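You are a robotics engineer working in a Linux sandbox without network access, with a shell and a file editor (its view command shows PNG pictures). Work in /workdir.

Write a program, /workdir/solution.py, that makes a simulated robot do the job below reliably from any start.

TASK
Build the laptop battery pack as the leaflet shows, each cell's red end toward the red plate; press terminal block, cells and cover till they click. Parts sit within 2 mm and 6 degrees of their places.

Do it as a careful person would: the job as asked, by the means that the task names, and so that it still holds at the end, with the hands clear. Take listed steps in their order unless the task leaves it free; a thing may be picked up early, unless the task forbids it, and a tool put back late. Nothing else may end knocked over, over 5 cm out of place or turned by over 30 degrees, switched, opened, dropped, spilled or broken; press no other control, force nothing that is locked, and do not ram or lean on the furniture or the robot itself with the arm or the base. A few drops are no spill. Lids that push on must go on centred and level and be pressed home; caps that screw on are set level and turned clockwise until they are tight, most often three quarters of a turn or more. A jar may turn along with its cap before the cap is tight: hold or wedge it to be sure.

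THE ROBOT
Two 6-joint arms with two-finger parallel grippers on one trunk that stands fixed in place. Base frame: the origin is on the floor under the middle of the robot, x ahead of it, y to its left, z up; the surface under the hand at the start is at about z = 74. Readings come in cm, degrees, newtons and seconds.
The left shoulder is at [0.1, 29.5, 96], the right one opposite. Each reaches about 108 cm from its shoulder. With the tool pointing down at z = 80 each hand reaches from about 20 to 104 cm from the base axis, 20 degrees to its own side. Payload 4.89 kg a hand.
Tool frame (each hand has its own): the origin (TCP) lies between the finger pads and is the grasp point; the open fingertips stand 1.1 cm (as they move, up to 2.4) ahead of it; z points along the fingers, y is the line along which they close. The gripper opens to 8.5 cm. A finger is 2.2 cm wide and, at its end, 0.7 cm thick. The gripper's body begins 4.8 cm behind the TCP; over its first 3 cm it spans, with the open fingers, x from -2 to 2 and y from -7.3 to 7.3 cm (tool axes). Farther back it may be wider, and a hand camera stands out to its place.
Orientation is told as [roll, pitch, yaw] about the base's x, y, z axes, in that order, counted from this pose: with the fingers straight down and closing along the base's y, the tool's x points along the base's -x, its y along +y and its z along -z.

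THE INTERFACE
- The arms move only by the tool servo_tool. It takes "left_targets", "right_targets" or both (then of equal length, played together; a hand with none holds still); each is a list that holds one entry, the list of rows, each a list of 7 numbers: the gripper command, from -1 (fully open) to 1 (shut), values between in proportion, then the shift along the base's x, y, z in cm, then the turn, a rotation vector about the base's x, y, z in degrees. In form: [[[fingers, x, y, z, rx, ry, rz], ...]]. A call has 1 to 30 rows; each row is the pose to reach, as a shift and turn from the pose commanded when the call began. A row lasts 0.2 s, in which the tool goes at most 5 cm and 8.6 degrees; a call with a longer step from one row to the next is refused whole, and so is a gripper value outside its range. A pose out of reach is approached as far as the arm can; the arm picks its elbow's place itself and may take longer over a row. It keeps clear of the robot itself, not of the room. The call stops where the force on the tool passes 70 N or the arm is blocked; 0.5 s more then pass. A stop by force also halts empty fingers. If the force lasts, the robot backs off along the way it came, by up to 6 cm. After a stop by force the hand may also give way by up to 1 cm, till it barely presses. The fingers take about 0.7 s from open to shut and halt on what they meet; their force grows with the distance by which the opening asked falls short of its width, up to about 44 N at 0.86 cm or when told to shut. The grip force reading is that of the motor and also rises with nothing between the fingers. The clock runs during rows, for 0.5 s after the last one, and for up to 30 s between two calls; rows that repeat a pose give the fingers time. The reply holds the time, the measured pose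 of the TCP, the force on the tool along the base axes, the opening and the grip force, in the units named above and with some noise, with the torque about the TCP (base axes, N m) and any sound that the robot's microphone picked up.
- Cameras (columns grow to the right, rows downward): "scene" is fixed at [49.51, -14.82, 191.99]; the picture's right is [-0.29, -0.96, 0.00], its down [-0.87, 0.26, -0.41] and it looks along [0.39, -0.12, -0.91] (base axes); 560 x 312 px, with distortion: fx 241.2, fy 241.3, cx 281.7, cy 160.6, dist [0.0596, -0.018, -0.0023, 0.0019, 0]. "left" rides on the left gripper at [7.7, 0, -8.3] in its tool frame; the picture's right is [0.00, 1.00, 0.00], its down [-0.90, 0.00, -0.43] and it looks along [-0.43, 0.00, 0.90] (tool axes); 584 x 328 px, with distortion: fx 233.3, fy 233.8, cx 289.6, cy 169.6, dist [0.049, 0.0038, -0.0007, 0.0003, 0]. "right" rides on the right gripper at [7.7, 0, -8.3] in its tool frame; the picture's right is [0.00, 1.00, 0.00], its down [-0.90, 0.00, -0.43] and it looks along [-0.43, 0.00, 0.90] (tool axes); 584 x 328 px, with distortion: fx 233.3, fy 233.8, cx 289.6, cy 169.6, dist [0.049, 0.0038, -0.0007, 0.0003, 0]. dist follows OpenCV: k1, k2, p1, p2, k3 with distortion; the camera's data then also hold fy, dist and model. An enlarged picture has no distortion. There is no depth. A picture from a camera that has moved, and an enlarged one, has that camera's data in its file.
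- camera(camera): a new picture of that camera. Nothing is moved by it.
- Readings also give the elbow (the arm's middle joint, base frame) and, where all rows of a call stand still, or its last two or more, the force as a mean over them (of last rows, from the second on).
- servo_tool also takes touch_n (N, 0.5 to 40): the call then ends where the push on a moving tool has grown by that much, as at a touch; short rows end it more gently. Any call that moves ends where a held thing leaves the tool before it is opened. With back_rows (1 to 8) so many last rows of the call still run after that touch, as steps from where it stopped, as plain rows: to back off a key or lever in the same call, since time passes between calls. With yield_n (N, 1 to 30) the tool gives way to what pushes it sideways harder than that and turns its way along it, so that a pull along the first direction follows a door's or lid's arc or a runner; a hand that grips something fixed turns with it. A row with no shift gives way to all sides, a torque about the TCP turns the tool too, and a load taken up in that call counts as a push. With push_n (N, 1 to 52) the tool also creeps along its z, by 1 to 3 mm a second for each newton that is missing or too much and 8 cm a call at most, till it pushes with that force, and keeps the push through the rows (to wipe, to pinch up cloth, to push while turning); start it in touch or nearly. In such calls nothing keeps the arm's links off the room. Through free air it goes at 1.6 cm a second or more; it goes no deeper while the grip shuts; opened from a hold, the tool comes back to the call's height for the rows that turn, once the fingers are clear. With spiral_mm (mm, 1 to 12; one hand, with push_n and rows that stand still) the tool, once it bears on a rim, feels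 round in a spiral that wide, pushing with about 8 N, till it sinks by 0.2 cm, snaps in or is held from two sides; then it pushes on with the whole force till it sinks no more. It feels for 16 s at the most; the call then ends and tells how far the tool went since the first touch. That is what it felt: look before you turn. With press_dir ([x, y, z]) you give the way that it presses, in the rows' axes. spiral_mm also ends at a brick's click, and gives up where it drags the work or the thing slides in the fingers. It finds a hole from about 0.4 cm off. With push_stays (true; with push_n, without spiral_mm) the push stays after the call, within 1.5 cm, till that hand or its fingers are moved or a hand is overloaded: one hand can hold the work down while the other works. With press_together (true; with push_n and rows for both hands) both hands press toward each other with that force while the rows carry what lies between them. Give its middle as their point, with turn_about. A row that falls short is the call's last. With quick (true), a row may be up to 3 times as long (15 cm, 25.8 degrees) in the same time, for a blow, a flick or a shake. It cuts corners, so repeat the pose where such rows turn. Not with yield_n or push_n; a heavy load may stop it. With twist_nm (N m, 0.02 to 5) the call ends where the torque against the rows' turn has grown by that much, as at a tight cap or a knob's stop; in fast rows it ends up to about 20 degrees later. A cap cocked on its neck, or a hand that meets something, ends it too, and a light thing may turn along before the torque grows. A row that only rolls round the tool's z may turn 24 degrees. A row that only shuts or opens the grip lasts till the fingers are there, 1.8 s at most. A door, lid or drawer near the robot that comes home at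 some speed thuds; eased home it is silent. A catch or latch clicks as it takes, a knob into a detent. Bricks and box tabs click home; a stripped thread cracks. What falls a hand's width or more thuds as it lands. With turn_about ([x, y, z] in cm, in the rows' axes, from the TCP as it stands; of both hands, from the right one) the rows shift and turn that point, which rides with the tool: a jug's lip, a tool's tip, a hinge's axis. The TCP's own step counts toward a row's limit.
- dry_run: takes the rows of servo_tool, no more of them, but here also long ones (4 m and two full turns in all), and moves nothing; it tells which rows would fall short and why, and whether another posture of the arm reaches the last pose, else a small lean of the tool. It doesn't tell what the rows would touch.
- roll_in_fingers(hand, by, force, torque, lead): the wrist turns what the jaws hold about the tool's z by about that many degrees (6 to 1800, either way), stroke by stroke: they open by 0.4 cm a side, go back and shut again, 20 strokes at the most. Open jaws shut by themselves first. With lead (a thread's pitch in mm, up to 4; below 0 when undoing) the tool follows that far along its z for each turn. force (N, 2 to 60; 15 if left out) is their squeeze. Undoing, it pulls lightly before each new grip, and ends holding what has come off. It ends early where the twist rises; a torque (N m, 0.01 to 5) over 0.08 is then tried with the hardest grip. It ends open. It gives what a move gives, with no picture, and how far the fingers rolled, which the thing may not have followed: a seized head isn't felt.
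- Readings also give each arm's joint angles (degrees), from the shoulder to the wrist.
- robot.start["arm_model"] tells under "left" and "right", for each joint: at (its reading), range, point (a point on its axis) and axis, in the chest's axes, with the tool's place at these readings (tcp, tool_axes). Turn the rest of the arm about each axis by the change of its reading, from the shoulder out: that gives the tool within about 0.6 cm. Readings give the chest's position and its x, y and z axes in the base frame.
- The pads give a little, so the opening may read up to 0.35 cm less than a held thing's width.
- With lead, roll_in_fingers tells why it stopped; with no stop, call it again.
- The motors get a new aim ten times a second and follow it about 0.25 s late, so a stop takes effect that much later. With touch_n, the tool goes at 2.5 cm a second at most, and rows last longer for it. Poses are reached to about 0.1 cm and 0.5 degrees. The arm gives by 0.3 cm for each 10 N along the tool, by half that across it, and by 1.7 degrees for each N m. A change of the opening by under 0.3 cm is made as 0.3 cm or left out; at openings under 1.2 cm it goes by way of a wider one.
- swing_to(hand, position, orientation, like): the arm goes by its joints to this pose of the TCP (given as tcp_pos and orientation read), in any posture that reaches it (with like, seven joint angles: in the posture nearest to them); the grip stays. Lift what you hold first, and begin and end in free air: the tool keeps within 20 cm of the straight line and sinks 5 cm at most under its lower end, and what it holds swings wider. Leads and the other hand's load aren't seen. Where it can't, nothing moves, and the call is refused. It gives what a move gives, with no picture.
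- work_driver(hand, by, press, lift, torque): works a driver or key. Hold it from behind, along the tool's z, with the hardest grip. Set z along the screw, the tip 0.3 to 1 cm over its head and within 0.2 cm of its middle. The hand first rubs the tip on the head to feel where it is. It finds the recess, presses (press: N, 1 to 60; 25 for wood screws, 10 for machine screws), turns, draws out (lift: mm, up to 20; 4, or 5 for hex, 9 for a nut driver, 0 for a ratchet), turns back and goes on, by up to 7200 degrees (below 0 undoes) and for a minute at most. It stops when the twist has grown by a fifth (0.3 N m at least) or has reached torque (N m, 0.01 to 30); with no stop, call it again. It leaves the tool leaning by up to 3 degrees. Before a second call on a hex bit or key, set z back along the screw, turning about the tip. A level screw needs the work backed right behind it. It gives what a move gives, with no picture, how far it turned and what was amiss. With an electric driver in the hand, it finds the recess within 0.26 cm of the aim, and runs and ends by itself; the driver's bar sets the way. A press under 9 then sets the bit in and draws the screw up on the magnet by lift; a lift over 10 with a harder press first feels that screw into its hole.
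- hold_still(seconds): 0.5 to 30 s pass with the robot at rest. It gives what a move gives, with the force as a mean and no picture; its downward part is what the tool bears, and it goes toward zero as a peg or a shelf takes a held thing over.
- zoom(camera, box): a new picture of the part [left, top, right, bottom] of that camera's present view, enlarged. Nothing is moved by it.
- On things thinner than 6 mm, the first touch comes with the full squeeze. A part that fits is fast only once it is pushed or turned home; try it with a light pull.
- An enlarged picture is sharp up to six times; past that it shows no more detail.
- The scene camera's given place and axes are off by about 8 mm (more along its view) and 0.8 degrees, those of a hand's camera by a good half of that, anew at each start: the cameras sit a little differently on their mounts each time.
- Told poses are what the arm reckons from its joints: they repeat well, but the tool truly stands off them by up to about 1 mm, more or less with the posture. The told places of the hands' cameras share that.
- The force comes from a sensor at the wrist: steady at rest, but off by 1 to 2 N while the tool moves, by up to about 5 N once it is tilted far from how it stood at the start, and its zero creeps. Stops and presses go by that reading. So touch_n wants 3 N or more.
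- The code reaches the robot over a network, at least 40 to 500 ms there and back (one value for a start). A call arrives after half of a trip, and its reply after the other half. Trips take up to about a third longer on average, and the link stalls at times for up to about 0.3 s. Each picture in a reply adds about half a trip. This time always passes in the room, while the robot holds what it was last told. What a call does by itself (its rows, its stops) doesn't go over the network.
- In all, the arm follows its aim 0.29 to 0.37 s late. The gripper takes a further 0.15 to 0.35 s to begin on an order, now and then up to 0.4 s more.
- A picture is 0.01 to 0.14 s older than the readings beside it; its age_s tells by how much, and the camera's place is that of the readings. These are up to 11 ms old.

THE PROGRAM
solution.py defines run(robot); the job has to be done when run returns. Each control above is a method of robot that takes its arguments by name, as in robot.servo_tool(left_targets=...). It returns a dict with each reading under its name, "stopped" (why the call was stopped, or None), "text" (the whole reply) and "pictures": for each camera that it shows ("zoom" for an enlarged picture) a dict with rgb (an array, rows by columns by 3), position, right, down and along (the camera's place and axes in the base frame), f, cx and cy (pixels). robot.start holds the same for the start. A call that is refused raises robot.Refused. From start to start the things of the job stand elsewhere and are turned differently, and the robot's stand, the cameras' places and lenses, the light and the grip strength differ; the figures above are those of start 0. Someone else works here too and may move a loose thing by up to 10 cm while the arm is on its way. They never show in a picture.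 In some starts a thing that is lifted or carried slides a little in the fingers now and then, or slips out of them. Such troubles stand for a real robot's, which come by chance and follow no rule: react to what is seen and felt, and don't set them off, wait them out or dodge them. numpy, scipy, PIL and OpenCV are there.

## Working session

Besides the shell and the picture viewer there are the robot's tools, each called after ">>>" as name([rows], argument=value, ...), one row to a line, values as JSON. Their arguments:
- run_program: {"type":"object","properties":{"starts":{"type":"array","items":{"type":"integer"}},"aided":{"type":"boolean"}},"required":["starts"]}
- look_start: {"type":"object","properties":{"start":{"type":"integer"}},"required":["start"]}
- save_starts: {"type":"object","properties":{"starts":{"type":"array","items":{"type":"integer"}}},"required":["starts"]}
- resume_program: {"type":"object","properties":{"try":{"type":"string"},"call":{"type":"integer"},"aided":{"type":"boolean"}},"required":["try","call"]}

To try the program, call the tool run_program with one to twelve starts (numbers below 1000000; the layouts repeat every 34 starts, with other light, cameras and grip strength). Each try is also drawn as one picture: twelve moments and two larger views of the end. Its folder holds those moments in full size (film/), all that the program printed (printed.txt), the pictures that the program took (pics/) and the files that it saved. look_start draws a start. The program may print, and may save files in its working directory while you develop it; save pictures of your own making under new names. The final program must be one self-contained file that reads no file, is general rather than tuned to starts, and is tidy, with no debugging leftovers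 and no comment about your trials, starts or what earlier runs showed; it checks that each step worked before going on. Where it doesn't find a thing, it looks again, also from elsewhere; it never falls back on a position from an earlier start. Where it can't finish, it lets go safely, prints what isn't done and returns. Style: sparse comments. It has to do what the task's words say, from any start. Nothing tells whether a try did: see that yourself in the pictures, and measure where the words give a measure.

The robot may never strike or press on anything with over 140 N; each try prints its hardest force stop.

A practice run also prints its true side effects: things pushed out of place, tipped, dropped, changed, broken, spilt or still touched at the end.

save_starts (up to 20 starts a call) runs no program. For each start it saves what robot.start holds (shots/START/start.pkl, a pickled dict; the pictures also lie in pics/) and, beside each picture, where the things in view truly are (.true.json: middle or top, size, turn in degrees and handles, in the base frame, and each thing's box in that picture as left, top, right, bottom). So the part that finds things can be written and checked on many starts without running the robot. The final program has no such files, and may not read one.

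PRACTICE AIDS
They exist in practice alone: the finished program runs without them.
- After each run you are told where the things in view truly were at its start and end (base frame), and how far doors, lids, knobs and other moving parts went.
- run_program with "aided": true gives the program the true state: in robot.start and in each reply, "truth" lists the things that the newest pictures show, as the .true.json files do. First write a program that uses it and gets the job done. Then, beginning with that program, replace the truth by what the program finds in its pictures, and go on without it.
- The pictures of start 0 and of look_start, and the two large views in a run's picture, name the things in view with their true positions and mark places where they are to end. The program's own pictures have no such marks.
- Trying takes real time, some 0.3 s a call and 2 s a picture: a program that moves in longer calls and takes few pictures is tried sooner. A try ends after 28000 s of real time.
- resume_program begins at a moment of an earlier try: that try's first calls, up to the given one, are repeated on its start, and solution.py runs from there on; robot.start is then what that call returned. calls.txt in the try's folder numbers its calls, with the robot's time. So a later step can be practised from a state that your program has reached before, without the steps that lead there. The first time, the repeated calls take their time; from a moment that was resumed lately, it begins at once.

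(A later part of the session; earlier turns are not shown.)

```bash
cd /workdir && cat dev/p1_core.py
```

```text
"""Builds the laptop battery pack with the right arm and its camera. Units: cm, degrees, N."""
from copy import copy
from itertools import product

import cv2
import numpy as np
from scipy.optimize import least_squares
from scipy.spatial.transform import Rotation

BENCH_Z = 74.0
UP = np.array([0.0, 0.0, 1.0])

# Shell frame: on its floor, x toward the terminals, y toward the board's channel.
FLOOR = 0.63
PLATE_PITCH = 7.0
ROW_Y = 1.075
CHANNEL_Y = 2.65
RIB_TOP = 0.8
SHELL_MIDDLE = (1.0, 0.475)
MARKS = [(kind, bay * PLATE_PITCH + dx, row * ROW_Y)
         for bay in (-1, 0, 1) for kind, dx in (("-", -1.917), ("+", 1.807)) for row in (-1, 1)]


class Failed(Exception):
    """A step that could not be finished."""


class Dropped(Exception):
    """The held part has left the fingers."""


def wrap(angle):
    return (angle + 180.0) % 360.0 - 180.0


def unit(v):
    return v / np.maximum(np.linalg.norm(v, axis=-1, keepdims=True), 1e-9)


def turned(rotation_vector):
    return Rotation.from_rotvec(rotation_vector, degrees=True).as_matrix()


def swing(a, b):
    """The shortest turn, as a rotation vector, from one direction to another."""
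    normal = np.cross(a, b)
    return unit(normal) * np.degrees(np.arctan2(np.linalg.norm(normal), np.dot(a, b)))


class Pose:
    def __init__(self, p, R):
        self.p, self.R = np.array(p, float), np.array(R, float)

    def __matmul__(self, other):
        if isinstance(other, Pose):
            return Pose(self.p + self.R @ other.p, self.R @ other.R)
        return np.asarray(other, float) @ self.R.T + self.p

    def inv(self):
        return Pose(-self.R.T @ self.p, self.R.T)

    def nudged(self, d):
        """Shifted and turned along its own axes."""
        return self @ Pose(d[:3], turned(d[3:6]))

    def raised(self, dz):
        return Pose(self.p + [0, 0, dz], self.R)

    def levelled(self):
        return at(*self.p, self.yaw)

    def turn_to(self, other):
        return Rotation.from_matrix(other.R @ self.R.T).as_rotvec(degrees=True)

    def near(self, other, distance, angle):
        return np.linalg.norm(other.p - self.p) < distance and np.linalg.norm(self.turn_to(other)) < angle

    @property
    def tilt(self):
        return float(np.linalg.norm(swing(UP, self.R[:, 2])))

    @property
    def yaw(self):
        return float(np.degrees(np.arctan2(self.R[1, 0], self.R[0, 0])))


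def at(x=0.0, y=0.0, z=0.0, yaw=0.0, pitch=0.0, roll=0.0):
    return Pose((x, y, z), Rotation.from_euler("xyz", (roll, pitch, yaw), degrees=True).as_matrix())


def told_camera(picture):
    return Pose(picture["position"], np.array([picture[k] for k in ("right", "down", "along")]).T)


class View:
    """An enlarged (undistorted) picture with the pose of its camera."""

    def __init__(self, picture, correction, cast, grip, opening, shell=None):
        self.rgb = cv2.GaussianBlur(np.float32(picture["rgb"] / cast), (0, 0), 0.7)
        self.f, self.centre = picture["f"], np.array([picture["cx"], picture["cy"]])
        self.told = told_camera(picture)
        self.camera = self.told @ correction
        self.grip, self.shell = grip, shell
        self.clear = self.past_fingers(opening)

    def past_fingers(self, opening):
        """1 where the hand's own fingers hide nothing."""
        clear = np.ones(self.rgb.shape[:2], np.float32)
        for low, high in finger_boxes(opening, 0.05):
            box = (low + high) / 2 + corners(1, 1, -1, 1) * (high - low) / 2
            for side in (-1, 1):
                uv = np.clip(self.project(self.grip @ (box * (1, side, 1))), -2e4, 2e4)
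                cv2.fillConvexPoly(clear, cv2.convexHull(np.round(uv).astype(np.int32)), 0)
        return clear

    def sunk(self, points):
        """Which of these points are hidden down in the board's channel."""
        if self.shell is None:
            return np.zeros(len(points), bool)
        return (np.abs(self.shell.inv() @ points - (0, CHANNEL_Y, 0)) < (6.0, 0.4, RIB_TOP)).all(1)

    def unmasked(self):
        view = copy(self)
        view.clear = np.ones_like(self.clear)
        return view

    def project(self, points):
        q = self.camera.inv() @ points
        return q[..., :2] / np.maximum(q[..., 2:], 0.1) * self.f + self.centre

    def sample(self, uv):
        """Colours at these pixels, and whether they are in plain view."""
        u, v = np.asarray(uv, np.float32).transpose(2, 0, 1)
        return (cv2.remap(self.rgb, u, v, cv2.INTER_LINEAR, borderMode=cv2.BORDER_REPLICATE),
                cv2.remap(self.clear, u, v, cv2.INTER_LINEAR, borderValue=0) > 0.99)

    def rays(self, uv):
        return np.concatenate([(uv - self.centre) / self.f, np.ones_like(uv[..., :1])], -1) @ self.camera.R.T

    def flat(self, frame, half_x, half_y, scale):
        """The frame's xy plane seen square on (columns along x, rows along y) and where it is in view."""
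        return self.sample(self.project(frame @ plane_grid(half_x, half_y, scale)))


def plane_grid(half_x, half_y, scale):
    nx, ny = int(round(half_x * scale)), int(round(half_y * scale))
    x, y = np.meshgrid(np.arange(-nx, nx + 1) / scale, np.arange(-ny, ny + 1) / scale)
    return np.dstack([x, y, np.zeros_like(x)])


def tip_depth(opening):
    """How far the fingertips stand below the TCP."""
    return float(np.interp(opening, [0, 1.25, 2.1, 3.0, 4.2, 5.4, 6.4, 7.5, 8.5],
                           [2.39, 2.41, 2.38, 2.34, 2.19, 2.0, 1.79, 1.47, 1.07]))


def finger_boxes(opening, margin=0.0):
    """Pad, back and knuckle of the finger on the grip frame's +y side, as lowest and highest corners."""
    y, z = opening / 2, -tip_depth(opening)
    boxes = (((-1.1, y, z), (1.1, y + 0.65, z + 3.8)),
             ((-1.1, y + 0.6, z + 0.62), (1.1, y + 1.28, z + 3.8)),
             ((-1.8, y, z + 3.7), (1.8, y + 1.4, z + 5.0)),
             ((-1.0, y + 1.2, z + 3.8), (1.0, y + 3.2, z + 5.2)),
             ((-1.8, min(y, 1.5), z + 5.0), (1.8, max(y + 3.5, 6.0), 7.0)))
    return [(np.subtract(low, margin), np.add(high, margin)) for low, high in boxes]


class Hand:
    """One arm. Its grip frame sits at the TCP: x away from the camera, y across the jaws, z up the tool."""

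    def __init__(self, robot, side):
        self.robot, self.side, self.reply = robot, side, robot.start
        model = robot.start["arm_model"][side]
        point, axis = np.array(model["point"]), np.array(model["axis"])
        self.shoulder = point[0] + robot.start["chest position"]
        self.arm_length = np.linalg.norm(point[3] - point[0]) + np.linalg.norm(point[4] - point[3])
        self.wrist_offset = (point[5] - point[4]) @ axis[1]
        self.wrist_length = abs((point[6] - point[5]) @ axis[5])
        self.tool_length = abs((model["tcp"] - point[5]) @ axis[6])
        self.lens = robot.start["pictures"][side]
        self.mount = self.pose.inv() @ told_camera(self.lens)
        self.correction, self.cast = at(), np.ones(3)
        self.aim = self.numbers(self.pose)
        self.fingers, self.empty_below, self.clicks = -1.0, None, 0

    def read(self, name):
        return np.array(self.reply[f"{self.side}_{name}"], float)

    @property
    def pose(self):
        return at(*self.read("tcp_pos"), *self.read("orientation")[::-1])

    @property
    def commanded(self):
        return self.posed(self.aim)

    @property
    def opening(self):
        return float(self.read("width"))

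    @property
    def holding(self):
        return self.empty_below is not None

    def wrist(self, pose):
        """From the shoulder: the wrist's middle and the forearm's end. Also the way that the wrist's link points."""
        middle = pose @ (0, 0, self.tool_length) - self.shoulder
        first = np.arctan2(middle[1], middle[0]) - np.arcsin(np.clip(self.wrist_offset / np.hypot(*middle[:2]), -1, 1))
        lateral = np.array([-np.sin(first), np.cos(first), 0])
        link = unit(np.cross(lateral, pose.R[:, 2]))
        return middle, middle - self.wrist_offset * lateral - self.wrist_length * link, link

    def posture(self, pose):
        """The reach that the arm has to spare in this pose, and the angle of its last joint."""
        _, end, link = self.wrist(pose)
        x, _, up = pose.R.T
        return self.arm_length - np.linalg.norm(end), np.degrees(np.arctan2(x @ np.cross(up, link), x @ link))

    def limbs(self, pose):
        """Points along the wrist and the forearm."""
        middle, end, _ = self.wrist(pose)
        elbow = (end + UP * np.sqrt(max(self.arm_length ** 2 - end @ end, 0))) / 2
        return self.shoulder + np.array([middle] + [end + k * (elbow - end) for k in (0, 0.25, 0.5, 0.75)])

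    def cramped(self, pose):
        """Whether the folded arm would meet its own shoulder."""
        return np.linalg.norm(self.wrist(pose)[1]) < 17.0

    def reaches(self, pose, margin=0.7):
        spare, last = self.posture(pose)
        return spare > margin and abs(last) < 168 and not self.cramped(pose)

    def uncramped(self, pose):
        while self.cramped(pose):
            pose = Pose(pose.p + 0.5 * unit(self.wrist(pose)[0] * (1, 1, 0)), pose.R)
        return pose

    def within_reach(self, pose):
        """The pose, moved out or in and turned back as far as the arm needs."""
        pose = self.uncramped(pose)
        while self.posture(pose)[0] < 1.0:
            pose = Pose(pose.p + 0.5 * unit((self.shoulder - pose.p) * (1, 1, 0)), pose.R)
        last = self.posture(pose)[1]
        return pose @ at(yaw=np.clip(last, -167, 167) - last)

    def numbers(self, pose):
        """Place, tilt and spin, the spin counted so that the last joint stays between its stops."""
        tilt = swing(UP, pose.R[:, 2])
        spin, last = Pose(pose.p, turned(-tilt) @ pose.R).yaw, self.posture(pose)[1]
        return np.r_[pose.p, tilt[:2], last + wrap(spin - last)]

    @staticmethod
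    def posed(numbers):
        return Pose(numbers[:3], turned([*numbers[3:5], 0]) @ at(yaw=numbers[5]).R)

    def follow_reading(self):
        self.aim = self.numbers(self.pose)

    def note(self, reply):
        self.reply = {**self.reply, **reply}
        self.clicks += sum(line.startswith("heard") and ("snap" in line or "click" in line)
                           for line in reply["text"].split("\n"))

    def play(self, aims, **options):
        start = self.commanded
        rows = [[float(v) for v in (self.fingers, *(a[:3] - start.p), *start.turn_to(self.posed(a)))] for a in aims]
        self.note(self.robot.servo_tool(**{f"{self.side}_targets": [rows]}, **options))
        stopped = self.reply["stopped"]
        self.aim = aims[-1]
        if stopped or "push_n" in options or not self.pose.near(self.commanded, 0.6, 2.0):
            self.follow_reading()
        if self.holding and ("left the tool" in (stopped or "") or self.opening < self.empty_below):
            self.empty_below = None
            raise Dropped
        return stopped

    def steps(self, goals, step):
        """Rows from the present aim through the goals; the last one is repeated so that the arm settles."""
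        aims, last = [], self.aim
        for goal in goals:
            d = goal - last
            n = int(np.ceil(max(np.linalg.norm(d[:3]) / step, (np.linalg.norm(d[3:5]) + abs(d[5])) / 8.0) - 0.01))
            aims += [last + d * k / n for k in range(1, n + 1)]
            last = goal
        return aims + [last]

    def move(self, *poses, step=4.0, **options):
        """Straight lines through the poses; returns why it stopped early, if it did."""
        aims = [self.numbers(pose) for pose in poses]
        while aims:
            aims, n = self.steps(aims, step), 1
            while n < min(30, len(aims)) and np.abs(aims[n][3:] - self.aim[3:]).sum() < 160:
                n += 1
            stopped = self.play(aims[:n], **options)
            if stopped:
                return stopped
            aims = aims[n:-1]
        return None

    def touch(self, pose, force=4.0, step=0.25):
        return self.move(pose, step=step, touch_n=force)

    def press(self, force):
        self.play([self.aim] * 7, push_n=force)

    def load_at(self, pose):
        """Goes to a pose close by and gives the upward force on the tool there."""
        self.play([self.numbers(pose)] * 3)
        return self.read("wrist_force")[2]

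    def aim_fingers(self, opening):
        """The opening that the fingers take with the next move."""
        self.fingers, self.empty_below = float(np.clip(1 - 2 * opening / 8.5, -1, 1)), None

    def set_opening(self, opening):
        self.aim_fingers(opening)
        self.play([self.aim] * 3)

    def grasp(self, width, down_to=0.0):
        """Shuts the fingers; whether they hold something of this width."""
        self.set_opening(down_to)
        if (width + down_to) / 2 < self.opening < width + 0.4:
            self.empty_below = (width + down_to) / 2
        return self.holding

    def camera_at(self, grip):
        return grip @ self.mount @ self.correction

    def facing(self, point, yaw, pitch, distance):
        """The grip pose from which the camera looks straight at the point."""
        grip = at(yaw=yaw, pitch=pitch)
        return self.within_reach(Pose(point - self.camera_at(grip) @ (0, 0, distance), grip.R))

    def zoom(self, box, shell=None):
        box = [float(v) for v in box]
        self.note(self.robot.zoom(camera=self.side, box=box))
        return View(self.reply["pictures"]["zoom"], self.correction, self.cast, self.pose, self.opening, shell)

    def look(self, points, shell=None):
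        """A picture enlarged on these points."""
        q = self.camera_at(self.pose).inv() @ np.asarray(points, float)
        xy = q[:, :2] / np.maximum(q[:, 2:], 1.0)
        bend = self.lens.get("dist", [0.0])[0]
        uv = xy * (1 + bend * (xy ** 2).sum(1, keepdims=True)) * self.lens["f"] + [self.lens["cx"], self.lens["cy"]]
        size = np.array(self.lens["rgb"].shape[1::-1], float)
        low, high = np.clip(uv.min(0) - 8, 0, size), np.clip(uv.max(0) + 8, 0, size)
        half = size / 2 * np.clip(((high - low) / size).max(), 1 / 6, 1)
        middle = np.clip((low + high) / 2, half, size - half)
        return self.zoom([*(middle - half), *(middle + half)], shell)


def corners(half_x, half_y, *heights):
    return np.array([(sx * half_x, sy * half_y, z) for sx in (-1, 1) for sy in (-1, 1) for z in heights or (0,)])


# ---------------------------------------------------------------- finding the shell

def paint(half_x, half_y, scale, boxes, yaw=0.0):
    """A soft-edged picture of rectangles (x, y, half x, half y, value), turned by yaw."""
    q = at(yaw=-yaw) @ plane_grid(half_x, half_y, scale)
    picture = np.zeros(q.shape[:2], np.float32)
    for x, y, hx, hy, value in boxes:
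        cover = (np.clip((hx - np.abs(q[..., 0] - x)) * scale + 0.5, 0, 1)
                 * np.clip((hy - np.abs(q[..., 1] - y)) * scale + 0.5, 0, 1))
        picture += (cover * (value - picture)).astype(np.float32)
    return picture


def mark_boxes(kind, x=0.0, y=0.0):
    return [(x, y, 0.62, 0.125, 1), (x, y, 0.125, 0.62, 1)] if kind == "+" else [(x, y, 0.485, 0.125, 1)]


def mark_channel(rgb, kind):
    return np.ascontiguousarray(rgb[..., 0] - rgb[..., 1] if kind == "+" else rgb[..., 2])


def peak(score, scale):
    """The best value of a match and its offset from the middle, finer than a pixel."""
    row, column = np.unravel_index(np.argmax(score), score.shape)
    offset = []
    for line, i in ((score[row], column), (score[:, column], row)):
        fine = 0.0
        if 0 < i < len(line) - 1:
            fine = 0.5 * (line[i - 1] - line[i + 1]) / min(line[i - 1] - 2 * line[i] + line[i + 1], -1e-9)
        offset.append((i + fine - (len(line) - 1) / 2) / scale)
    return float(score[row, column]), offset


def match_shell(view, frame, reach, yaws, scale):
    """Slides the pattern of plus and minus marks over the frame's plane."""
    best = (-1.0, frame)
    patterns = {kind: cv2.GaussianBlur(paint(10.0, 2.0, scale, [
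        b for k, x, y in MARKS if k == kind for b in mark_boxes(k, x, y)]), (0, 0), 1.0) for kind in "+-"}
    for yaw in yaws:
        plane = frame @ at(yaw=yaw)
        rgb, seen = view.flat(plane, 10.0 + reach, 2.0 + reach, scale)
        rgb[~seen] = np.median(rgb[seen], axis=0) if seen.any() else 0
        score = sum(np.nan_to_num(cv2.matchTemplate(mark_channel(rgb, kind), patterns[kind], cv2.TM_CCOEFF_NORMED))
                    for kind in "+-") / 2
        value, offset = peak(score, scale)
        if value > best[0]:
            best = (value, plane @ at(*offset))
    return best


def read_marks(view, shell):
    """Pairs of (mark in the shell's frame, ray from the camera) for the marks in plain view."""
    found = []
    for kind, x, y in MARKS:
        half_y = 0.66 if kind == "+" else 0.3
        rgb, seen = view.flat(shell @ at(x, y), 1.0, half_y + 0.2, 40)
        pattern = cv2.GaussianBlur(paint(0.8, half_y, 40, mark_boxes(kind)), (0, 0), 1.5)
        value, offset = peak(cv2.matchTemplate(mark_channel(rgb, kind), pattern, cv2.TM_CCOEFF_NORMED), 40)
        if seen.all() and value > 0.88 and max(np.abs(offset)) < 0.19:
            ray = view.camera.inv() @ (shell @ (x + offset[0], y + offset[1], 0))
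            found.append((np.array([x, y, 0.0]), ray[:2] / ray[2]))
    return found


def adjust(sightings, shell, floor_z=None):
    """The camera's true seat on its mount and the shell's pose, from marks seen in several poses."""
    def misses(x):
        correction, frame = at().nudged(x[:6]), shell @ at(*x[6:])
        out = [x[:6] * 0.01, [0.0 if floor_z is None else 5 * (frame.p[2] - floor_z)]]
        for told, marks in sightings:
            q = (told @ correction).inv() @ (frame @ np.array([m[0] for m in marks]))
            out.append((q[:, :2] - np.array([m[1] for m in marks]) * q[:, 2:]).ravel())
        return np.concatenate(out)

    fit = least_squares(misses, np.zeros(10), loss="soft_l1", f_scale=0.02)
    return at().nudged(fit.x[:6]), shell @ at(*fit.x[6:]), float(np.std(fit.fun[7:]))


def match_near(view, shell):
    """The marks' best match near this pose, at any height, since the camera's own is in doubt."""
    return max((match_shell(view, shell.raised(dz), 3.0, np.arange(-3, 3.1, 1.0), 8)
                for dz in np.arange(-2.1, 2.2, 0.3)),
               key=lambda match: match[0])


def sight_marks(views, shell):
    """Corrects the views' cameras by the marks; gives the sightings and their scatter."""
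    planes = [match_near(view, shell)[1] for view in views]
    for _ in range(2):
        sightings = [(view.told, read_marks(view, plane)) for view, plane in zip(views, planes)]
        sightings = [(told, marks) for told, marks in sightings if len(marks) >= 4]
        if len(sightings) < 5:
            return sightings, np.inf
        correction, found, scatter = adjust(sightings, shell)
        planes = [found] * len(views)
        for view in views:
            view.camera = view.told @ correction
    return sightings, scatter


def find_shell(hand):
    """Yields rough poses of the shell, each from another outlook."""
    for x, y in ((54, -30), (62, -20), (44, -30), (58, -45), (54, -5), (50, -20)):
        hand.move(at(x, y, 114))
        view = hand.zoom([90, 10, 494, 237])
        value, shell = match_shell(view, at(x + 14, y, BENCH_Z + FLOOR), 32, np.arange(-180, 180, 3.0), 4)
        if value > 0.4 and match_near(hand.look(shell @ corners(13, 4)), shell)[0] > 0.6:
            yield shell


def calibrate(hand):
    """Finds the shell's pose, and with it the camera's seat and colour cast."""
    for shell in find_shell(hand):
        across = min((wrap(shell.yaw + turn) for turn in (-90, 90)), key=abs)
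        views = []
        for x, turn, pitch, distance in ((0, 90, 25, 22), (0, 90, 0, 18), (-8, 0, 0, 16), (0, 0, 0, 17), (8, 0, 0, 16),
                                         (0, -90, 0, 18), (0, -90, 25, 22), (0, 0, -20, 24)):
            if not hand.move(hand.facing(shell @ (x, 0, 0), across + turn, pitch, distance)):
                views.append(hand.look(shell @ (corners(10.5, 2.5) if turn == 0 else corners(7, 2.5))))
        sightings, scatter = sight_marks(views, shell)
        if scatter < 0.05:
            break
    else:
        raise Failed("the shell was not found")
    hand.correction, shell, _ = adjust(sightings, shell)
    floor = shell @ np.array([[(x, y, 0) for x in (-7, 0, 7)] for y in (-ROW_Y, ROW_Y)])
    greys = np.concatenate([rgb[seen] for rgb, seen in (view.sample(view.project(floor)) for view in views)])
    hand.cast = np.median(greys / greys[:, 1:2], axis=0) / (1.01, 1.0, 1.02)
    rib = at(*shell.p[:2], shell.p[2] + RIB_TOP + tip_depth(0), across)
    hand.set_opening(0)
    hand.move(rib.raised(4.0), rib.raised(1.0))
    touched = hand.touch(rib.raised(-0.9), 3.0, 0.2)
    if touched:
        hand.press(4.0)
    floor_z = shell.p[2] + hand.pose.p[2] - rib.p[2]
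    hand.move(rib.raised(5))
    if touched and abs(floor_z - shell.p[2]) < 0.4:
        hand.correction, shell, _ = adjust(sightings, shell, floor_z)
    return shell
```

```bash
cd /workdir && cat dev/p2_see.py; cat dev/x_rand.py; cat dev/dbg.py; ls; ls tries 2>/dev/null | tail
```

```text
# ---------------------------------------------------------------- seeing the parts

CELL_RADIUS, CELL_BAND = 0.91, 2.22
LABEL = [(-9.5, -2.0), (3.5, -2.0), (3.5, 2.0), (-9.5, 2.0)]
ARROW = [(9.0, -1.0), (11.4, 0.0), (9.0, 1.0)]


class Part:
    """A part's own frame: at its middle, x along it (toward a cell's red end, the cover's arrow), z up."""

    def __init__(self, name, paint, size):
        self.name, self.paint, self.half = name, paint, np.array(size) / 2

    def box(self, margin=0.0):
        x, y, z = self.half + margin
        return corners(x, y, -z, z)


RED, BLUE, LINK = (Part(name, paint, (4.18, 0.34, 1.7)) for name, paint in (
    ("plus plate", "red"), ("minus plate", "blue"), ("link plate", "yellow")))
BOARD = Part("protection board", "green", (11.0, 0.18, 1.7))
BLOCK = Part("terminal block", "pale", (2.6, 1.3, 1.5))
CELL = Part("cell", "teal", (6.5, 2 * CELL_RADIUS, 2 * CELL_RADIUS))
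COVER = Part("cover", "dark", (24.8, 5.6, 1.2))


def ramp(value, zero, one):
    return np.clip((value - zero) / (one - zero), 0, 1)


def likeness(rgb, paint):
    """0 to 1: how well the colours go with a paint, whatever the shade."""
    r, g, b = np.moveaxis(rgb + 6, -1, 0)
    cool, warm = (g - r) / (g + r), (g - b) / (g + b)
    if paint == "red":
        return ramp(cool, -0.19, -0.32)
    if paint == "yellow":
        return ramp(warm + 0.8 * cool, 0.125, 0.23) * ramp(cool, 0.03, -0.01) * ramp(cool, -0.25, -0.18)
    if paint == "blue":
        return ramp(warm, -0.07, -0.15) * ramp(b - r, 12, 25)
    if paint == "teal":
        return ramp(cool, 0.03, 0.16) * ramp(warm, -0.08, -0.02)
    if paint == "green":
        return ramp(cool, 0.02, 0.08) * ramp(warm, 0.0, 0.05)
    if paint == "bright":
        return b / 150
    if paint == "whiter":
        return ramp(warm, 0.1, 0.0) * ramp(g, 100, 150)
    if paint == "pale":
        return 2.5 * np.log(b)
    grey = ramp(np.abs(r - b) / (r + b), 0.19, 0.1) * ramp(np.abs(cool), 0.1, 0.06)
    return grey * ramp(g, *{"white": (90, 200), "dark": (180, 120)}[paint])


def segment(paint, a, b, inner, crease=False):
    """Edge samples: (paint on the inner side, is it a crease, points, tangents, steps toward that side)."""
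    a, b = np.array(a, float), np.array(b, float)
    length = np.linalg.norm(b - a)
    n = int(np.clip(length / 0.4 + 3, 4, 16))
    points = a + (b - a) * np.linspace(0, 1, n + 2)[1:-1, None]
    return paint, crease, points, np.tile(unit(b - a), (n, 1)), np.tile(unit(inner - (a + b) / 2), (n, 1))


def arc(paint, x, radius, first, last, axial, radial):
    angle = np.linspace(first, last, 11)[1:-1]
    out = np.c_[0 * angle, np.cos(angle), np.sin(angle)]
    return paint, False, out * radius + (x, 0, 0), np.cross((1, 0, 0), out), out * radial + (axial, 0, 0)


def polygon(paint, points):
    points = np.array(points, float)
    return [segment(paint, a, b, points.mean(0)) for a, b in zip(points, np.roll(points, -1, 0))]


def box_outline(part, eye, creases=True, bevel=0.03):
    edges = []
    for a in range(3):
        b, c = (a + 1) % 3, (a + 2) % 3
        for sb, sc in ((-1, -1), (-1, 1), (1, -1), (1, 1)):
            sign = np.zeros(3)
            sign[[b, c]] = sb, sc
            facing = int((sign * eye > part.half).sum())
            if facing == 1 or facing == 2 and creases:
                middle, along = sign * (part.half - bevel), np.eye(3)[a]
                out = unit(np.cross(along, eye - middle)) if facing == 1 else unit(sign)
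                out *= np.sign(out @ sign)
                middle = middle + bevel * out
                reach = along * part.half
                edges.append(segment(part.paint, middle - reach, middle + reach, middle - sign, facing == 2))
    return edges


def cell_outline(eye):
    length, radius = CELL.half[0], CELL_RADIUS
    front = np.arctan2(eye[2], eye[1])
    spread = np.arccos(min(radius / np.hypot(*eye[1:]), 1.0))
    edges = [arc("red", CELL_BAND, radius, front - spread, front + spread, 1, 0)]
    for angle in (front - spread, front + spread):
        rim = np.array([0, np.cos(angle), np.sin(angle)]) * radius
        for paint, first, last in (("teal", -length, CELL_BAND - 0.1), ("red", CELL_BAND, length - 0.1)):
            edges.append(segment(paint, rim + (first, 0, 0), rim + (last, 0, 0), ((first + last) / 2, 0, 0)))
    for paint, end, cap in (("teal", -1, 0.7), ("red", 1, 0.755)):
        if end * eye[0] > length:
            edges.append(arc(paint, end * length, cap, front - spread, front + spread, 0, 1))
        else:
            edges.append(arc(paint, end * (length - 0.055), radius - 0.02, front - spread, front + spread, -end, 0))
    return edges


def outline(part, eye):
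    """The edges of a part that show from this point of its own frame."""
    if part is CELL:
        return cell_outline(eye)
    edges = box_outline(part, eye, creases=part is not COVER)
    z = part.half[2]
    if part is COVER and eye[2] > z:
        edges += polygon("white", [(*p, z) for p in LABEL]) + polygon("white", [(*p, z) for p in ARROW])
    return edges


def find_edges(view, part, pose, reach):
    """Searches across each edge of the model. Gives the points in plain view, the normals of the
    planes from the camera through the edges found there, and how much each one counts (0: none found)."""
    edges = outline(part, pose.inv() @ view.camera.p)
    points, tangents, inward = (np.concatenate([e[k] for e in edges]) for k in (2, 3, 4))
    paints, creases = (np.concatenate([[e[k]] * len(e[2]) for e in edges]) for k in (0, 1))
    uv = view.project(pose @ points)
    along = unit(view.project(pose @ (points + 0.01 * tangents)) - uv)
    across = along[:, ::-1] * (1, -1)
    across *= np.where(((view.project(pose @ (points + 0.01 * inward)) - uv) * across).sum(1) > 0, -1, 1)[:, None]
    scale = view.f / np.linalg.norm(pose @ points - view.camera.p, axis=1)
    step = np.maximum(reach * scale / 16, 0.7)[:, None]
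    index = np.arange(-20, 21)
    rgb, seen = view.sample(uv[:, None] + (step * index)[..., None] * across[:, None])
    like = np.zeros(seen.shape)
    for paint in set(paints):
        like[paints == paint] = likeness(rgb[paints == paint], paint)

    def shifted(values, k):
        return values[:, 4 + k:37 + k]

    inner, outer = (sum(shifted(like, side * k) for k in (2, 3, 4)) / 3 for side in (-1, 1))
    slope = np.pad(np.linalg.norm(rgb[:, 2:] - rgb[:, :-2], axis=2), ((0, 0), (1, 1)))
    before, here, after = (shifted(slope, k) for k in (-1, 0, 1))
    fits = np.where(creases[:, None], np.minimum(inner, outer), inner - outer)
    if part is BLOCK:
        fits = np.minimum(np.abs(inner - outer), 1)
    usable = shifted(seen, -3) & shifted(seen, 3) & (here >= before) & (here > after) & (fits > 0.25) & (here > 4)
    offset = step * index[4:-4] / scale[:, None]
    score = usable * fits * np.sqrt(here) * np.exp(-0.8 * (offset / reach) ** 2)
    rows, best = np.arange(len(uv)), score.argmax(1)
    fine = 0.5 * (before - after)[rows, best] / np.minimum((before - 2 * here + after)[rows, best], -1e-6)
    found = uv + step * (best - 16 + np.clip(fine, -1, 1))[:, None] * across
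    normals = unit(np.cross(view.rays(found), view.rays(found + along)))
    counts = (score[rows, best] > 1e-3) * np.where(creases, 0.4, 1.0)
    keep = ((counts > 0) | seen[:, 20] & ~creases) & ~view.sunk(pose @ points)
    return points[keep], normals[keep], counts[keep]


def track(part, pose, views, slack, reaches=(0.5, 0.25, 0.12), axes=None):
    """Fits the part's edges to the views. slack: how far it may be off along and about the axes
    (level ones by default). Gives the pose and the share of its edges that were found there."""
    axes = at(yaw=pose.yaw).R if axes is None else axes
    stiffness = 0.03 / (np.array(slack, float) * np.repeat([1, np.pi / 180], 3))
    start, change, share = pose, np.zeros(6), 0.0
    for reach in reaches:
        if any((np.abs(pose.inv() @ view.camera.p) < part.half + 1).all() for view in views):
            return pose, 0.0
        found = [(*find_edges(view, part, pose, reach), view.camera.p) for view in views]
        points, normals, counts = (np.concatenate([f[k] for f in found]) for k in range(3))
        eyes = np.concatenate([np.tile(f[3], (len(f[0]), 1)) for f in found])
        if (counts > 0).sum() < 4:
            return pose, 0.0
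        for softness in (0.6, 0.4, 0.25, 0.25):
            miss = ((pose @ points - eyes) * normals).sum(1)
            weight = np.sqrt(counts) / (1 + (miss / (softness * reach)) ** 2)
            rows = np.c_[normals @ axes, np.cross(points @ pose.R.T, normals) @ axes] * weight[:, None]
            firm = stiffness * max(1.0, reach / 0.25)
            change += np.linalg.lstsq(np.r_[rows, np.diag(firm)], -np.r_[miss * weight, firm * change], rcond=None)[0]
            pose = Pose(start.p + axes @ change[:3], turned(np.degrees(axes @ change[3:])) @ start.R)
        miss = ((pose @ points - eyes) * normals).sum(1)
        share = float(((counts > 0) & (np.abs(miss) < max(0.06, 0.3 * reach))).mean())
    return pose, share


def patterns(part):
    """How a part looks from above, as (roll, height of its top, weight, tests).
    A test is a paint, rectangles (x, y, half x, half y) that have it, and such as have not."""
    x = part.half[0]
    if part is CELL:
        around = [(-3.9, 0, 0.4, 0.7), (2.9, 0, 0.4, 0.7), (0, -1.3, 2, 0.1), (0, 1.3, 2, 0.1)]
        return [(0, 1.2, 1.0, [("teal", [(-0.5, 0, 2.6, 0.7)], around),
                               ("red", [(2.7, 0, 0.35, 0.7)], [(1.4, 0, 0.3, 0.7)])])]
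    if part is COVER:
        bare = [(6.2, 0, 2.3, 2.4), (-11, 0, 1.1, 2.4)]
        return [(0, 1.2, 1.0, [("white", [(-3, 0, 6.3, 1.8), (9.7, 0, 0.6, 0.5)], bare),
                               ("dark", bare, [(0, -3.9, x, 0.4), (0, 3.9, x, 0.4)])])]
    if part is BLOCK:
        return [(0, height, weight * trust,
                 [(colour, [(side * (end - 0.35), 0, 0.25, 0.5)], [(side * (end + 0.6), 0, 0.2, 0.6)])
                  for side in (-1, 1)]
                 + [(colour, [(0, side * 0.25, end - 0.1, 0.3)], [(0, side * 1.3, end, 0.2)]) for side in (-1, 1)])
                for end, height, weight in ((x, 1.4, 1.0), (0.7, 2 * x, 0.75))
                for colour, trust in (("bright", 1.0), ("whiter", 0.85))]
    stretches = [(k * x * 0.38, x * 0.17) for k in range(-2, 3)]
    on_edge = [(part.paint, [(at_x, 0, half, 0.15)], [(at_x, side * 1.3, half, 0.9) for side in (-1, 1)])
               for at_x, half in stretches]
    flat = [(part.paint, [(at_x, side * 0.7, half, 0.12)], [(at_x, side * 1.5, half, 0.3)])
            for at_x, half in stretches[::2] for side in (-1, 1)]
    return [(0, 1.5, 1.0, on_edge), (90, 0.4, 1.3, flat)]


def mosaic(views, frame, half_x, half_y, scale):
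    """The frame's plane, each spot from the camera that looks most squarely on it; its points; which are seen."""
    points = frame @ plane_grid(half_x, half_y, scale)
    picture, nearest = np.zeros(points.shape, np.float32), np.full(points.shape[:2], np.inf)
    for view in views:
        rgb, seen = view.sample(view.project(points))
        distance = np.linalg.norm(points - view.camera.p, axis=2)
        better = seen & (distance < nearest)
        picture[better], nearest[better] = rgb[better], distance[better]
    seen = nearest < np.inf
    picture[~seen] = np.median(picture[seen], axis=0)
    return picture, points, seen


def spot(part, views, frame, half_x, half_y):
    """Rough poses of such parts over an area of the bench, as (score, pose), the best first."""
    scale, yaw_step = (4, 4) if part is COVER else (7, 4 if part is BOARD else 10)
    size = part.half[0] + 1.3
    best = yaws = rolls = 0.0
    for roll, height, weight, tests in patterns(part):
        rgb, points, _ = mosaic(views, frame.raised(height), half_x, half_y, scale)
        layers = {colour: np.float32(likeness(rgb, colour)) for colour, _, _ in tests}
        for yaw in range(0, 360 if part in (CELL, COVER) else 180, yaw_step):
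            score = 1.0
            for colour, *groups in tests:
                has, has_not = (paint(size, size, scale, [(*box, 1) for box in group], yaw) for group in groups)
                kernel = has / has.sum() - has_not / has_not.sum()
                score = score * np.maximum(cv2.filter2D(layers[colour], -1, kernel, borderType=cv2.BORDER_CONSTANT), 0)
            score = weight * score ** (1 / len(tests))
            yaws, rolls = np.where(score > best, yaw, yaws), np.where(score > best, roll, rolls)
            best = np.maximum(best, score)
    found = []
    while best.max() > 0.2 and len(found) < 14:
        i = np.unravel_index(best.argmax(), best.shape)
        level = at(*points[i][:2], frame.p[2], frame.yaw + yaws[i])
        pose = level @ at(roll=rolls[i])
        found.append((float(best[i]), pose.raised(frame.p[2] - lowest(part, pose))))
        extent = np.abs(at(roll=rolls[i]).R @ part.half)[:2]
        best[(np.abs(level.inv() @ points)[..., :2] < extent * (1.2, 1) + 0.6).all(2)] = 0
    return found


def changes(before, views, frame, half_x, half_y):
    """Places that look different than they did from the same outlooks, as (score, pose), the strongest first."""
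    (old, points, seen), (new, _, also) = (mosaic(v, frame.raised(1.5), half_x, half_y, 7) for v in (before, views))
    ratio = np.uint8(np.clip(128 + 200 * np.log((new + 6) / (old + 6)), 0, 255))
    # The wide median takes out differences in exposure, the narrow one thin edges.
    change = cv2.absdiff(cv2.medianBlur(ratio, 5), cv2.medianBlur(ratio, 41)).max(2)
    change = cv2.GaussianBlur(np.float32(ramp(change / 200, 0.05, 0.15) * (seen & also)), (0, 0), 7)
    found = []
    while change.max() > 0.15 and len(found) < 6:
        place = points[np.unravel_index(change.argmax(), change.shape)]
        found.append((float(change.max()), at(*place[:2], frame.p[2] + BLOCK.half[2])))
        change[np.linalg.norm(points - place, axis=2) < 3] = 0
    return found


def upright(part, pose):
    """Of the poses in which the part looks the same, the one whose z is the most nearly up."""
    if part is CELL:
        return at(*pose.p, pose.yaw, -np.degrees(np.arcsin(np.clip(pose.R[2, 0], -1, 1))))
    if part not in (BLOCK, COVER) and pose.R[2, 2] < 0:
        return pose @ at(roll=180)
    return pose


def contacts_agree(views, pose):
    """-1 to 1: whether the block shows its striped contacts where this pose puts them, and only there."""
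    x, y, z = BLOCK.half
    along = np.arange(-1.05, 1.05, 0.03)
    strips = [((0, k * y / 2, side * z), (0, 0, side), side > 0 > k) for side in (-1, 1) for k in (-1, 1)]
    strips += [((0, side * y, k * z / 2), (0, side, 0), side < 0 < k) for side in (-1, 1) for k in (-1, 1)]
    total = 0.0
    for view in views:
        for middle, normal, striped in strips:
            rgb, seen = view.sample(view.project(pose @ (middle + along[None, :, None] * (1, 0, 0))))
            if seen.all() and unit(pose.inv() @ view.camera.p) @ normal > 0.25:
< truncated lines 292-301 >
...art is CELL:
        return pose.p[2] - CELL_RADIUS - abs(pose.R[2, 0]) * CELL.half[0]
    return (pose @ part.box())[:, 2].min()


def edge_layers(view, frame, half, scale):
    """For directions 15 degrees apart: how clearly an edge runs that way near each spot of the frame's plane."""
    rgb, seen = view.flat(frame, half, half, scale)
    dy, dx = np.gradient(cv2.GaussianBlur(np.log(rgb + 6), (0, 0), 0.6), axis=(0, 1))
    along = np.array([np.abs(dx * np.cos(a) + dy * np.sin(a)).max(2) for a in np.radians(np.arange(0, 180, 15))])
    layers = np.float32(ramp(np.roll(along, 6, 0) - 2.5 * along, 0, 0.03) * seen)
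    return np.array([cv2.GaussianBlur(cv2.dilate(layer, np.ones((3, 3))), (0, 0), 0.8) for layer in layers])


def search_block(views, rough, bench_z):
    """Tries the block's outline in every attitude and place around a rough one; gives the poses, the best first."""
    half, scale, middle = 5.5, 16, np.array([*rough.p[:2], bench_z + 1.5])
    shifts = np.array(list(product(*[np.arange(-1.44, 1.45, 0.16)] * 2, np.arange(-0.85, 0.9, 0.16))))
    ways = [(0, 90), *product(range(0, 180, 15), (0, -18, 18))]
    poses = [at(*middle, yaw, pitch, roll) for yaw in range(0, 180, 10) for roll, pitch in ways]
    scores = np.zeros((len(poses), len(shifts)))
    for view in views:
        sight = view.camera.p - middle
        frame = Pose(middle, turned(swing(UP, unit(sight))))
        layers = edge_layers(view, frame, half, scale)
        size = layers.shape[1]
        offsets = np.round((shifts @ frame.R)[:, :2] * scale).astype(int) @ (1, size)
        for pose, score in zip(poses, scores):
            edges, seen = outline(BLOCK, pose.inv() @ view.camera.p), frame.inv() @ pose
            points, tangents = (np.concatenate([e[k] for e in edges]) @ seen.R.T for k in (2, 3))
            xy = points[:, :2] / (1 - points[:, 2:] / np.linalg.norm(sight))
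            way = np.round(np.degrees(np.arctan2(tangents[:, 1], tangents[:, 0])) / 15) % 12
            index = (np.round((xy + half) * scale) @ (1, size) + way * size ** 2).astype(int)
            above_bench = lowest(BLOCK, pose) + shifts[:, 2] > bench_z - 0.15
            score += layers.ravel()[index[:, None] + offsets].mean(0) * above_bench
    return [Pose(middle + shifts[scores[k].argmax()], poses[k].R) for k in np.argsort(-scores.max(1))]


def attitudes(part):
    """How a part may lie, as (yaw, pitch, roll, height over the bench): at rest on a face, and propped up."""
    if part is CELL:
        return [(0, 0, 0, 0), (0, 0, 0, 0.5)], list(product((0, 180), (0, -15, 15), (0,), (0.2, 0.8, 1.6, 2.3)))
    if part is COVER:
        return [(0, 0, 0, 0)], [(0, pitch, roll, lift) for pitch, roll in ((0, 0), (0, -15), (0, 15), (-5, 0), (5, 0))
                                for lift in (0.3, 0.9, 1.6, 2.3)]
    if part is BLOCK:
        ways = [(yaw, 0, roll) for roll in (0, 90, 180, 270) for yaw in (0, 180)]
        ways += [(yaw, pitch, 0) for pitch in (90, -90) for yaw in (0, 90, 180, 270)]
        return [(*way, 0) for way in ways], []
    slopes = (0, -8, 8) if part is BOARD else (0, -25, 25)
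    return ([(0, 0, 0, 0.5), (0, 0, 90, 0), (0, 0, 0, 0)],
            [(0, pitch, roll, lift) for pitch in slopes for roll in (0, 90, 45, -45) for lift in (0, 0.6, 1.4, 2.3)])


def agreement(part, pose, views):
    """The share of the part's edges that the views show in this pose."""
    return track(part, pose, views, (0.03, 0.03, 0.03, 0.5, 0.5, 0.5), (0.12,))[1]


def painted(view, part, pose):
    """The share of the part's top along which its paint shows."""
    top = [[(x, y, part.half[2]) for y in np.arange(-0.2, 0.21, 0.04)]
           for x in np.linspace(-0.9, 0.9, 19) * part.half[0]]
    rgb, seen = view.sample(view.project(pose @ top))
    return float(((likeness(rgb, part.paint) > 0.4) & seen).any(1).mean())


def overlap(part, pose, cloud):
    """How deep these points would reach into the part."""
    q = np.abs(pose.inv() @ cloud)
    if part is CELL:
        q[:, 1], q[:, 2] = np.hypot(q[:, 1], q[:, 2]), 0
    return (part.half - q).min(1).max()


def recognise(part, views, rough, hints, bench_z, solid):
    """The part's pose, however it lies, and how well it agrees with the views. It can't reach into solid points."""
    def start_from(yaw, pitch, roll, lift):
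        start = at(0, 0, 0, rough.yaw + yaw, pitch, roll)
        z = bench_z + lift - lowest(part, start)
        return Pose(eye + (rough.p - eye) * (z - eye[2]) / (rough.p[2] - eye[2]), start.R)

    def fitted(start, slack, doubt, reaches=(0.9, 0.5, 0.25)):
        pose, share = track(part, start, views, slack, reaches)
        if share < 0.3:
            return share - 1, pose
        pose, share = track(part, upright(part, pose), views, np.array(slack) / 2, (0.25, 0.12))
        share -= doubt + 0.5 * max(bench_z - 0.15 - lowest(part, pose), 0)
        if part is not COVER:
            share -= max(overlap(part, pose, solid) - 0.3, 0)
        if part is BLOCK:
            middle, _ = views[-1].sample(views[-1].project(pose.p[None, None]))
            share += 0.2 * contacts_agree(views, pose) - 0.4 * max(likeness(middle, paint).max()
                                                                   for paint in ("teal", "red", "blue"))
        return share, pose

    eye, (resting, propped) = views[-1].camera.p, attitudes(part)
    fits = [fitted(start_from(*way), (1, 1, 0.05, 0.5, 0.5, 15), 0.0) for way in resting]
    fits += [fitted(hint, (0.4, 0.4, 0.3, 8, 8, 8), 0.04, (0.4,)) for hint in (rough, *hints)]
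    if part is BLOCK and max(fit[0] for fit in fits) < 1.0:
        fits += [fitted(pose @ at(yaw=yaw, roll=roll), (0.2, 0.2, 0.2, 6, 6, 6), 0.04, (0.25,))
                 for pose in search_block(views, rough, bench_z)[:4] for yaw in (0, 180) for roll in (0, 180)]
    if max(fit[0] for fit in fits) < 0.8:
        fits += [fitted(start_from(*way), (1, 1, 0.4, 15, 10, 15), 0.08) for way in propped]
    share, pose = max(fits, key=lambda fit: fit[0])
    return upright(part, pose), share


_st = dict(rng=None, left=None, n={})
_grasp = Hand.grasp
def _g(self, *a):
    r = _grasp(self, *a)
    if _st['rng'] is None: _st['rng'] = np.random.default_rng(int(abs(B[0].shell.p.sum()) * 1e4))
    k = len(B[0].done)
    _st['left'] = None
    if r and self.side == 'right' and not B[0].helper.holding and _st['n'].get(k, 0) < 1 and _st['rng'].random() < (0.75 if k < 6 or k == 12 else 0.4):
        _st['left'] = _st['rng'].uniform(6, 48)
    return r
Hand.grasp = _g
_p2 = Hand.play
def _pd(self, aims, **o):
    if self.side == 'right' and self.holding and _st['left'] is not None:
        if _st['left'] < len(aims) and not o:
            k = max(int(_st['left']), 0); _st['left'] = None
            step = len(B[0].done); _st['n'][step] = _st['n'].get(step, 0) + 1
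            aims = (aims + [aims[-1]] * 5)[:k + 5][:30]
            start = self.commanded
            f = float(np.clip(1 - 2 * (max(self.opening, 0.7) + 0.7) / 8.5, -1, 1))
            rows = [[float(v) for v in (self.fingers if i < k - 2 else f, *(a[:3] - start.p), *start.turn_to(self.posed(a)))] for i, a in enumerate(aims)]
            self.note(self.robot.servo_tool(right_targets=[rows]))
            self.follow_reading(); self.fingers, self.empty_below = f, None
            print(_t(), ' ! FORCED DROP at', B[0].shell.inv() @ self.posed(aims[min(k + 1, len(aims) - 1)]))
            raise Dropped
        _st['left'] -= len(aims) + 2.5
    return _p2(self, aims, **o)
Hand.play = _pd


# ---- debugging hooks (dev builds only)
import pickle as _pk, sys as _sys, time as _time
np.set_printoptions(precision=2, suppress=True, linewidth=160)
Pose.__repr__ = lambda s: "(%.2f %.2f %.2f | %.1f %.1f %.1f)" % (*s.p, *Rotation.from_matrix(s.R).as_euler('xyz',degrees=True))
import builtins as _bi, warnings as _w
_w.filterwarnings("ignore", message="Gimbal")
def print(*a):
    with open('log.txt', 'a') as f: _bi.print(*a, file=f)
    if a and str(a[0]).startswith(('Stopped', 'The battery')) or 'trying again' in str(a[-1]) or 'No click' in str(a[0]) or 'left its' in str(a[0]): _bi.print(*a)
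_n = [0]; EXTRA = {}; B = []; TR = [[]]
_NM = {RED: ('red plus plate', 90), BLUE: ('blue minus plate', 90), LINK: ('yellow link plate', 90), BOARD: ('protection board', 0), BLOCK: ('white terminal block', 90), CELL: ('lithium cell', 0), COVER: ('battery pack cover', 0)}
def _truth(part, pose):
    c = [t for t in TR[0] if t['name'] == _NM[part][0]]
    if not c: return ''
    t = min(c, key=lambda t: np.linalg.norm(t['centre'] - pose.p))
    return 'true-est %s yaw %.1f tilt %s' % (pose.R.T @ (t['centre'] - pose.p), (wrap(t['yaw'] + _NM[part][1] - pose.yaw) + 90) % 180 - 90 if part not in CLICKING else wrap(t['yaw'] + _NM[part][1] - pose.yaw), t.get('tilt'))
def _t(): return '[%.0f v%d]' % (B[0].hand.reply['time'], _n[0])
_zoom = Hand.zoom
def _z(self, box, *a):
    v = _zoom(self, box, *a)
    f = _sys._getframe(1); names = []
    while f and len(names) < 5:
        names.append(f.f_code.co_name); f = f.f_back
    _n[0] += 1
    v.n = _n[0]
    pic = self.reply["pictures"]["zoom"]
    tag = [n for n in names if n not in ("look", "<listcomp>")][0]
    TR[0] = self.reply.get("truth") or []
    if B and B[0].shell is not None: EXTRA['shell'] = (B[0].shell.p, B[0].shell.R); EXTRA['done'] = len(B[0].done)
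    _pk.dump(dict(pic=pic, corr=(self.correction.p, self.correction.R), grip=(v.grip.p, v.grip.R), width=self.opening, cast=self.cast,
                  truth=self.reply.get("truth"), names=names, t=self.reply["time"], extra=dict(EXTRA)), open("v%03d_%s.pkl" % (_n[0], tag), "wb"))
    return v
Hand.zoom = _z
_note = Hand.note
def _nt(self, reply):
    _note(self, reply)
    s = reply.get("stopped")
    keys = tuple(f"{side}_{k}" for side in ("left", "right") for k in ("tcp_pos", "orientation", "wrist_force", "ft_torque", "width", "grasp_force", "joint", "elbow")) + ("left joints", "right joints", "left_mean", "right_mean")
    extra = [l for l in reply["text"].split("\n") if l and not l.startswith(keys + ("chest", "time", "truth")) and not (s and s[:30] in l) and "picture" not in l[:60] and "so far" not in l and "times; it has" not in l]
    if (s and "as much as was asked" not in s) or extra: print("      !", "[%.0f]" % self.reply["time"], (s or "")[:130], [e[:260] for e in extra])
Hand.note = _nt
def _wrap(cls, name, after, before=None):
    old = getattr(cls, name) if cls else globals()[name]
    def new(*a, **k):
        try:
            if before: before(*a, **k)
        except Exception as e: print('dbg error', name, repr(e))
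        r = old(*a, **k)
        try:
            if after: after(r, *a, **k)
        except Exception as e: print('dbg error', name, repr(e))
        return r
    setattr(cls, name, new) if cls else globals().__setitem__(name, new)
EXTRA_T = [None]
_wrap(None, 'track', lambda r, *a, **k: EXTRA_T.__setitem__(0, r))
_wrap(None, 'painted', lambda r, view, part, pose: print('      painted', part.name, '%.2f' % r))
_wrap(Builder, '__init__', lambda r, s, robot: B.append(s))
_wrap(None, 'calibrate', lambda r, h: print('shell', r, 'corr', h.correction, 'cast', h.cast, [(np.round(r.inv() @ t['centre'], 2), t['yaw']) for t in TR[0] if 'shell' in t['name']]))
_wrap(Builder, 'fit', None, lambda s, part, seat: print(_t(), '=====', len(s.done), part.name))
_wrap(Builder, 'survey', lambda r, s, *a: print(_t(), 'survey', ' '.join('%s:%s' % (p.name[:4], ','.join('%.2f' % l[0] for l in s.leads[p][:len(s.wanted(p)) + 1])) for p in PARTS)))
def _rb(part, views, rough, *a): EXTRA['part'] = part.name; EXTRA['rough'] = (rough.p, rough.R)
_wrap(None, 'recognise', lambda r, part, views, rough, *a: print(_t(), ' rec%d' % len(views), B[0].shell.inv() @ r[0], '%.2f' % r[1], _truth(part, r[0])), _rb)
def _tb(s, part, pose, hold): print(_t(), ' hold', hold.grip, 'open %.2f' % hold.opening, hold.use, 'yaw %.0f' % (pose @ hold.grip).yaw)
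def _ta(r, s, part, pose, hold): print(_t(), ' taken', '%.2f' % s.hand.opening); EXTRA['held'] = (r.p, r.R); EXTRA['part'] = part.name
_wrap(Builder, 'take', _ta, _tb)
_wrap(None, 'in_hand', lambda r, part, held, view: print(_t(), ' inhand', held.inv() @ r, _truth(part, view.grip @ r)))
_wrap(None, 'follow_marks', lambda r, view, shell: r.near(shell, .1, .3) or print('      marks %d' % len(read_marks(view, shell)), shell.inv() @ r, [np.round(r.inv() @ t['centre'], 2) for t in TR[0] if 'shell' in t['name']]))
_wrap(Builder, 'lower', lambda r, s, part, grip, *a: print(_t(), ' lower', r, grip.inv() @ s.hand.pose, s.hand.read('wrist_force')))
_wrap(Hand, 'press', lambda r, s, force: print('      press %.0f z %.2f' % (force, s.pose.p[2] - (B[0].shell.p[2] if B[0].shell else 74.63)), s.read('wrist_force'), s.read('ft_torque')))
_wrap(Builder, 'press', lambda r, s, *a: print(_t(), ' pressed %.2f' % r))
_wrap(Builder, 'sits', lambda r, s, part, seat: print(_t(), ' sits', r, (s.shell @ seat).inv() @ EXTRA_T[0][0], '%.2f' % EXTRA_T[0][1], _truth(part, s.shell @ seat)))
_wrap(Builder, 'set_aside', lambda r, s, part, *a: print(_t(), ' aside', s.shell.inv() @ s.leads[part][0][1]))
_wrap(Builder, 'route', lambda r, s, part, start, end: print('      route', *[np.round((s.shell.inv() @ p)[:2]) for p in (start.p, *r, end.p)]))
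_wrap(Hand, 'grasp', lambda r, s, *a: s.side == 'left' and print(_t(), ' left grasp', r, s.opening, s.read('wrist_force'), s.pose, s.commanded, s.read('joint angles')))
_wrap(Builder, 'stand_on_edge', lambda r, s, part, *a: print(_t(), ' stood', r[0], s.hand.opening))
_wrap(Builder, 'feel_in', lambda r, s, grip, along, clear, depth: (r is grip or r is None or abs((r.p - grip.p) @ along) > .01) and print(_t(), ' feel_in shift', clear, r and '%.2f' % ((r.p - grip.p) @ along)))
_wrap(Hand, 'touch', lambda r, s, pose, *a: r and s.pose.p[2] - pose.p[2] > 0.9 and print(_t(), ' ! early touch %.2f' % (s.pose.p[2] - pose.p[2]), s.read('wrist_force'), s.read('ft_torque')))
_pl = Hand.play
def _play(self, aims, **o):
    r = _pl(self, aims, **o)
    if not o and not r and not self.holding and np.linalg.norm(self.read('wrist_force')) > 5 and self.pose.tilt < 20: print('      ! force', self.side, self.read('wrist_force'), self.read('ft_torque'), self.pose)
    return r
Hand.play = _play
_bd = Builder.build
def _build(self):
    try: _bd(self)
    except Failed: raise
    except Exception:
        import traceback; print('Stopped CRASH', traceback.format_exc()[-900:]); raise
Builder.build = _build
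def _gb(s, *poses, step=4.0):
    m = max(s.arm_intrudes(s.hand.posed(a)) for a in s.hand.steps(map(s.hand.numbers, poses), step))
    if m > 1.0: print(_t(), ' ! path intrudes %.1f' % m, s.shell.inv() @ poses[-1])
_wrap(Builder, 'go_clear', None, _gb)
_pl3 = Hand.play
def _play3(self, aims, **o):
    z = self.pose.p[2]; r = _pl3(self, aims, **o)
    if o.get('push_n') == 6.0: print(_t(), ' ! jiggle sank %.2f' % (z - self.pose.p[2]))
    return r
Hand.play = _play3
dev
pics
runs
shots
solution.py
start0
```

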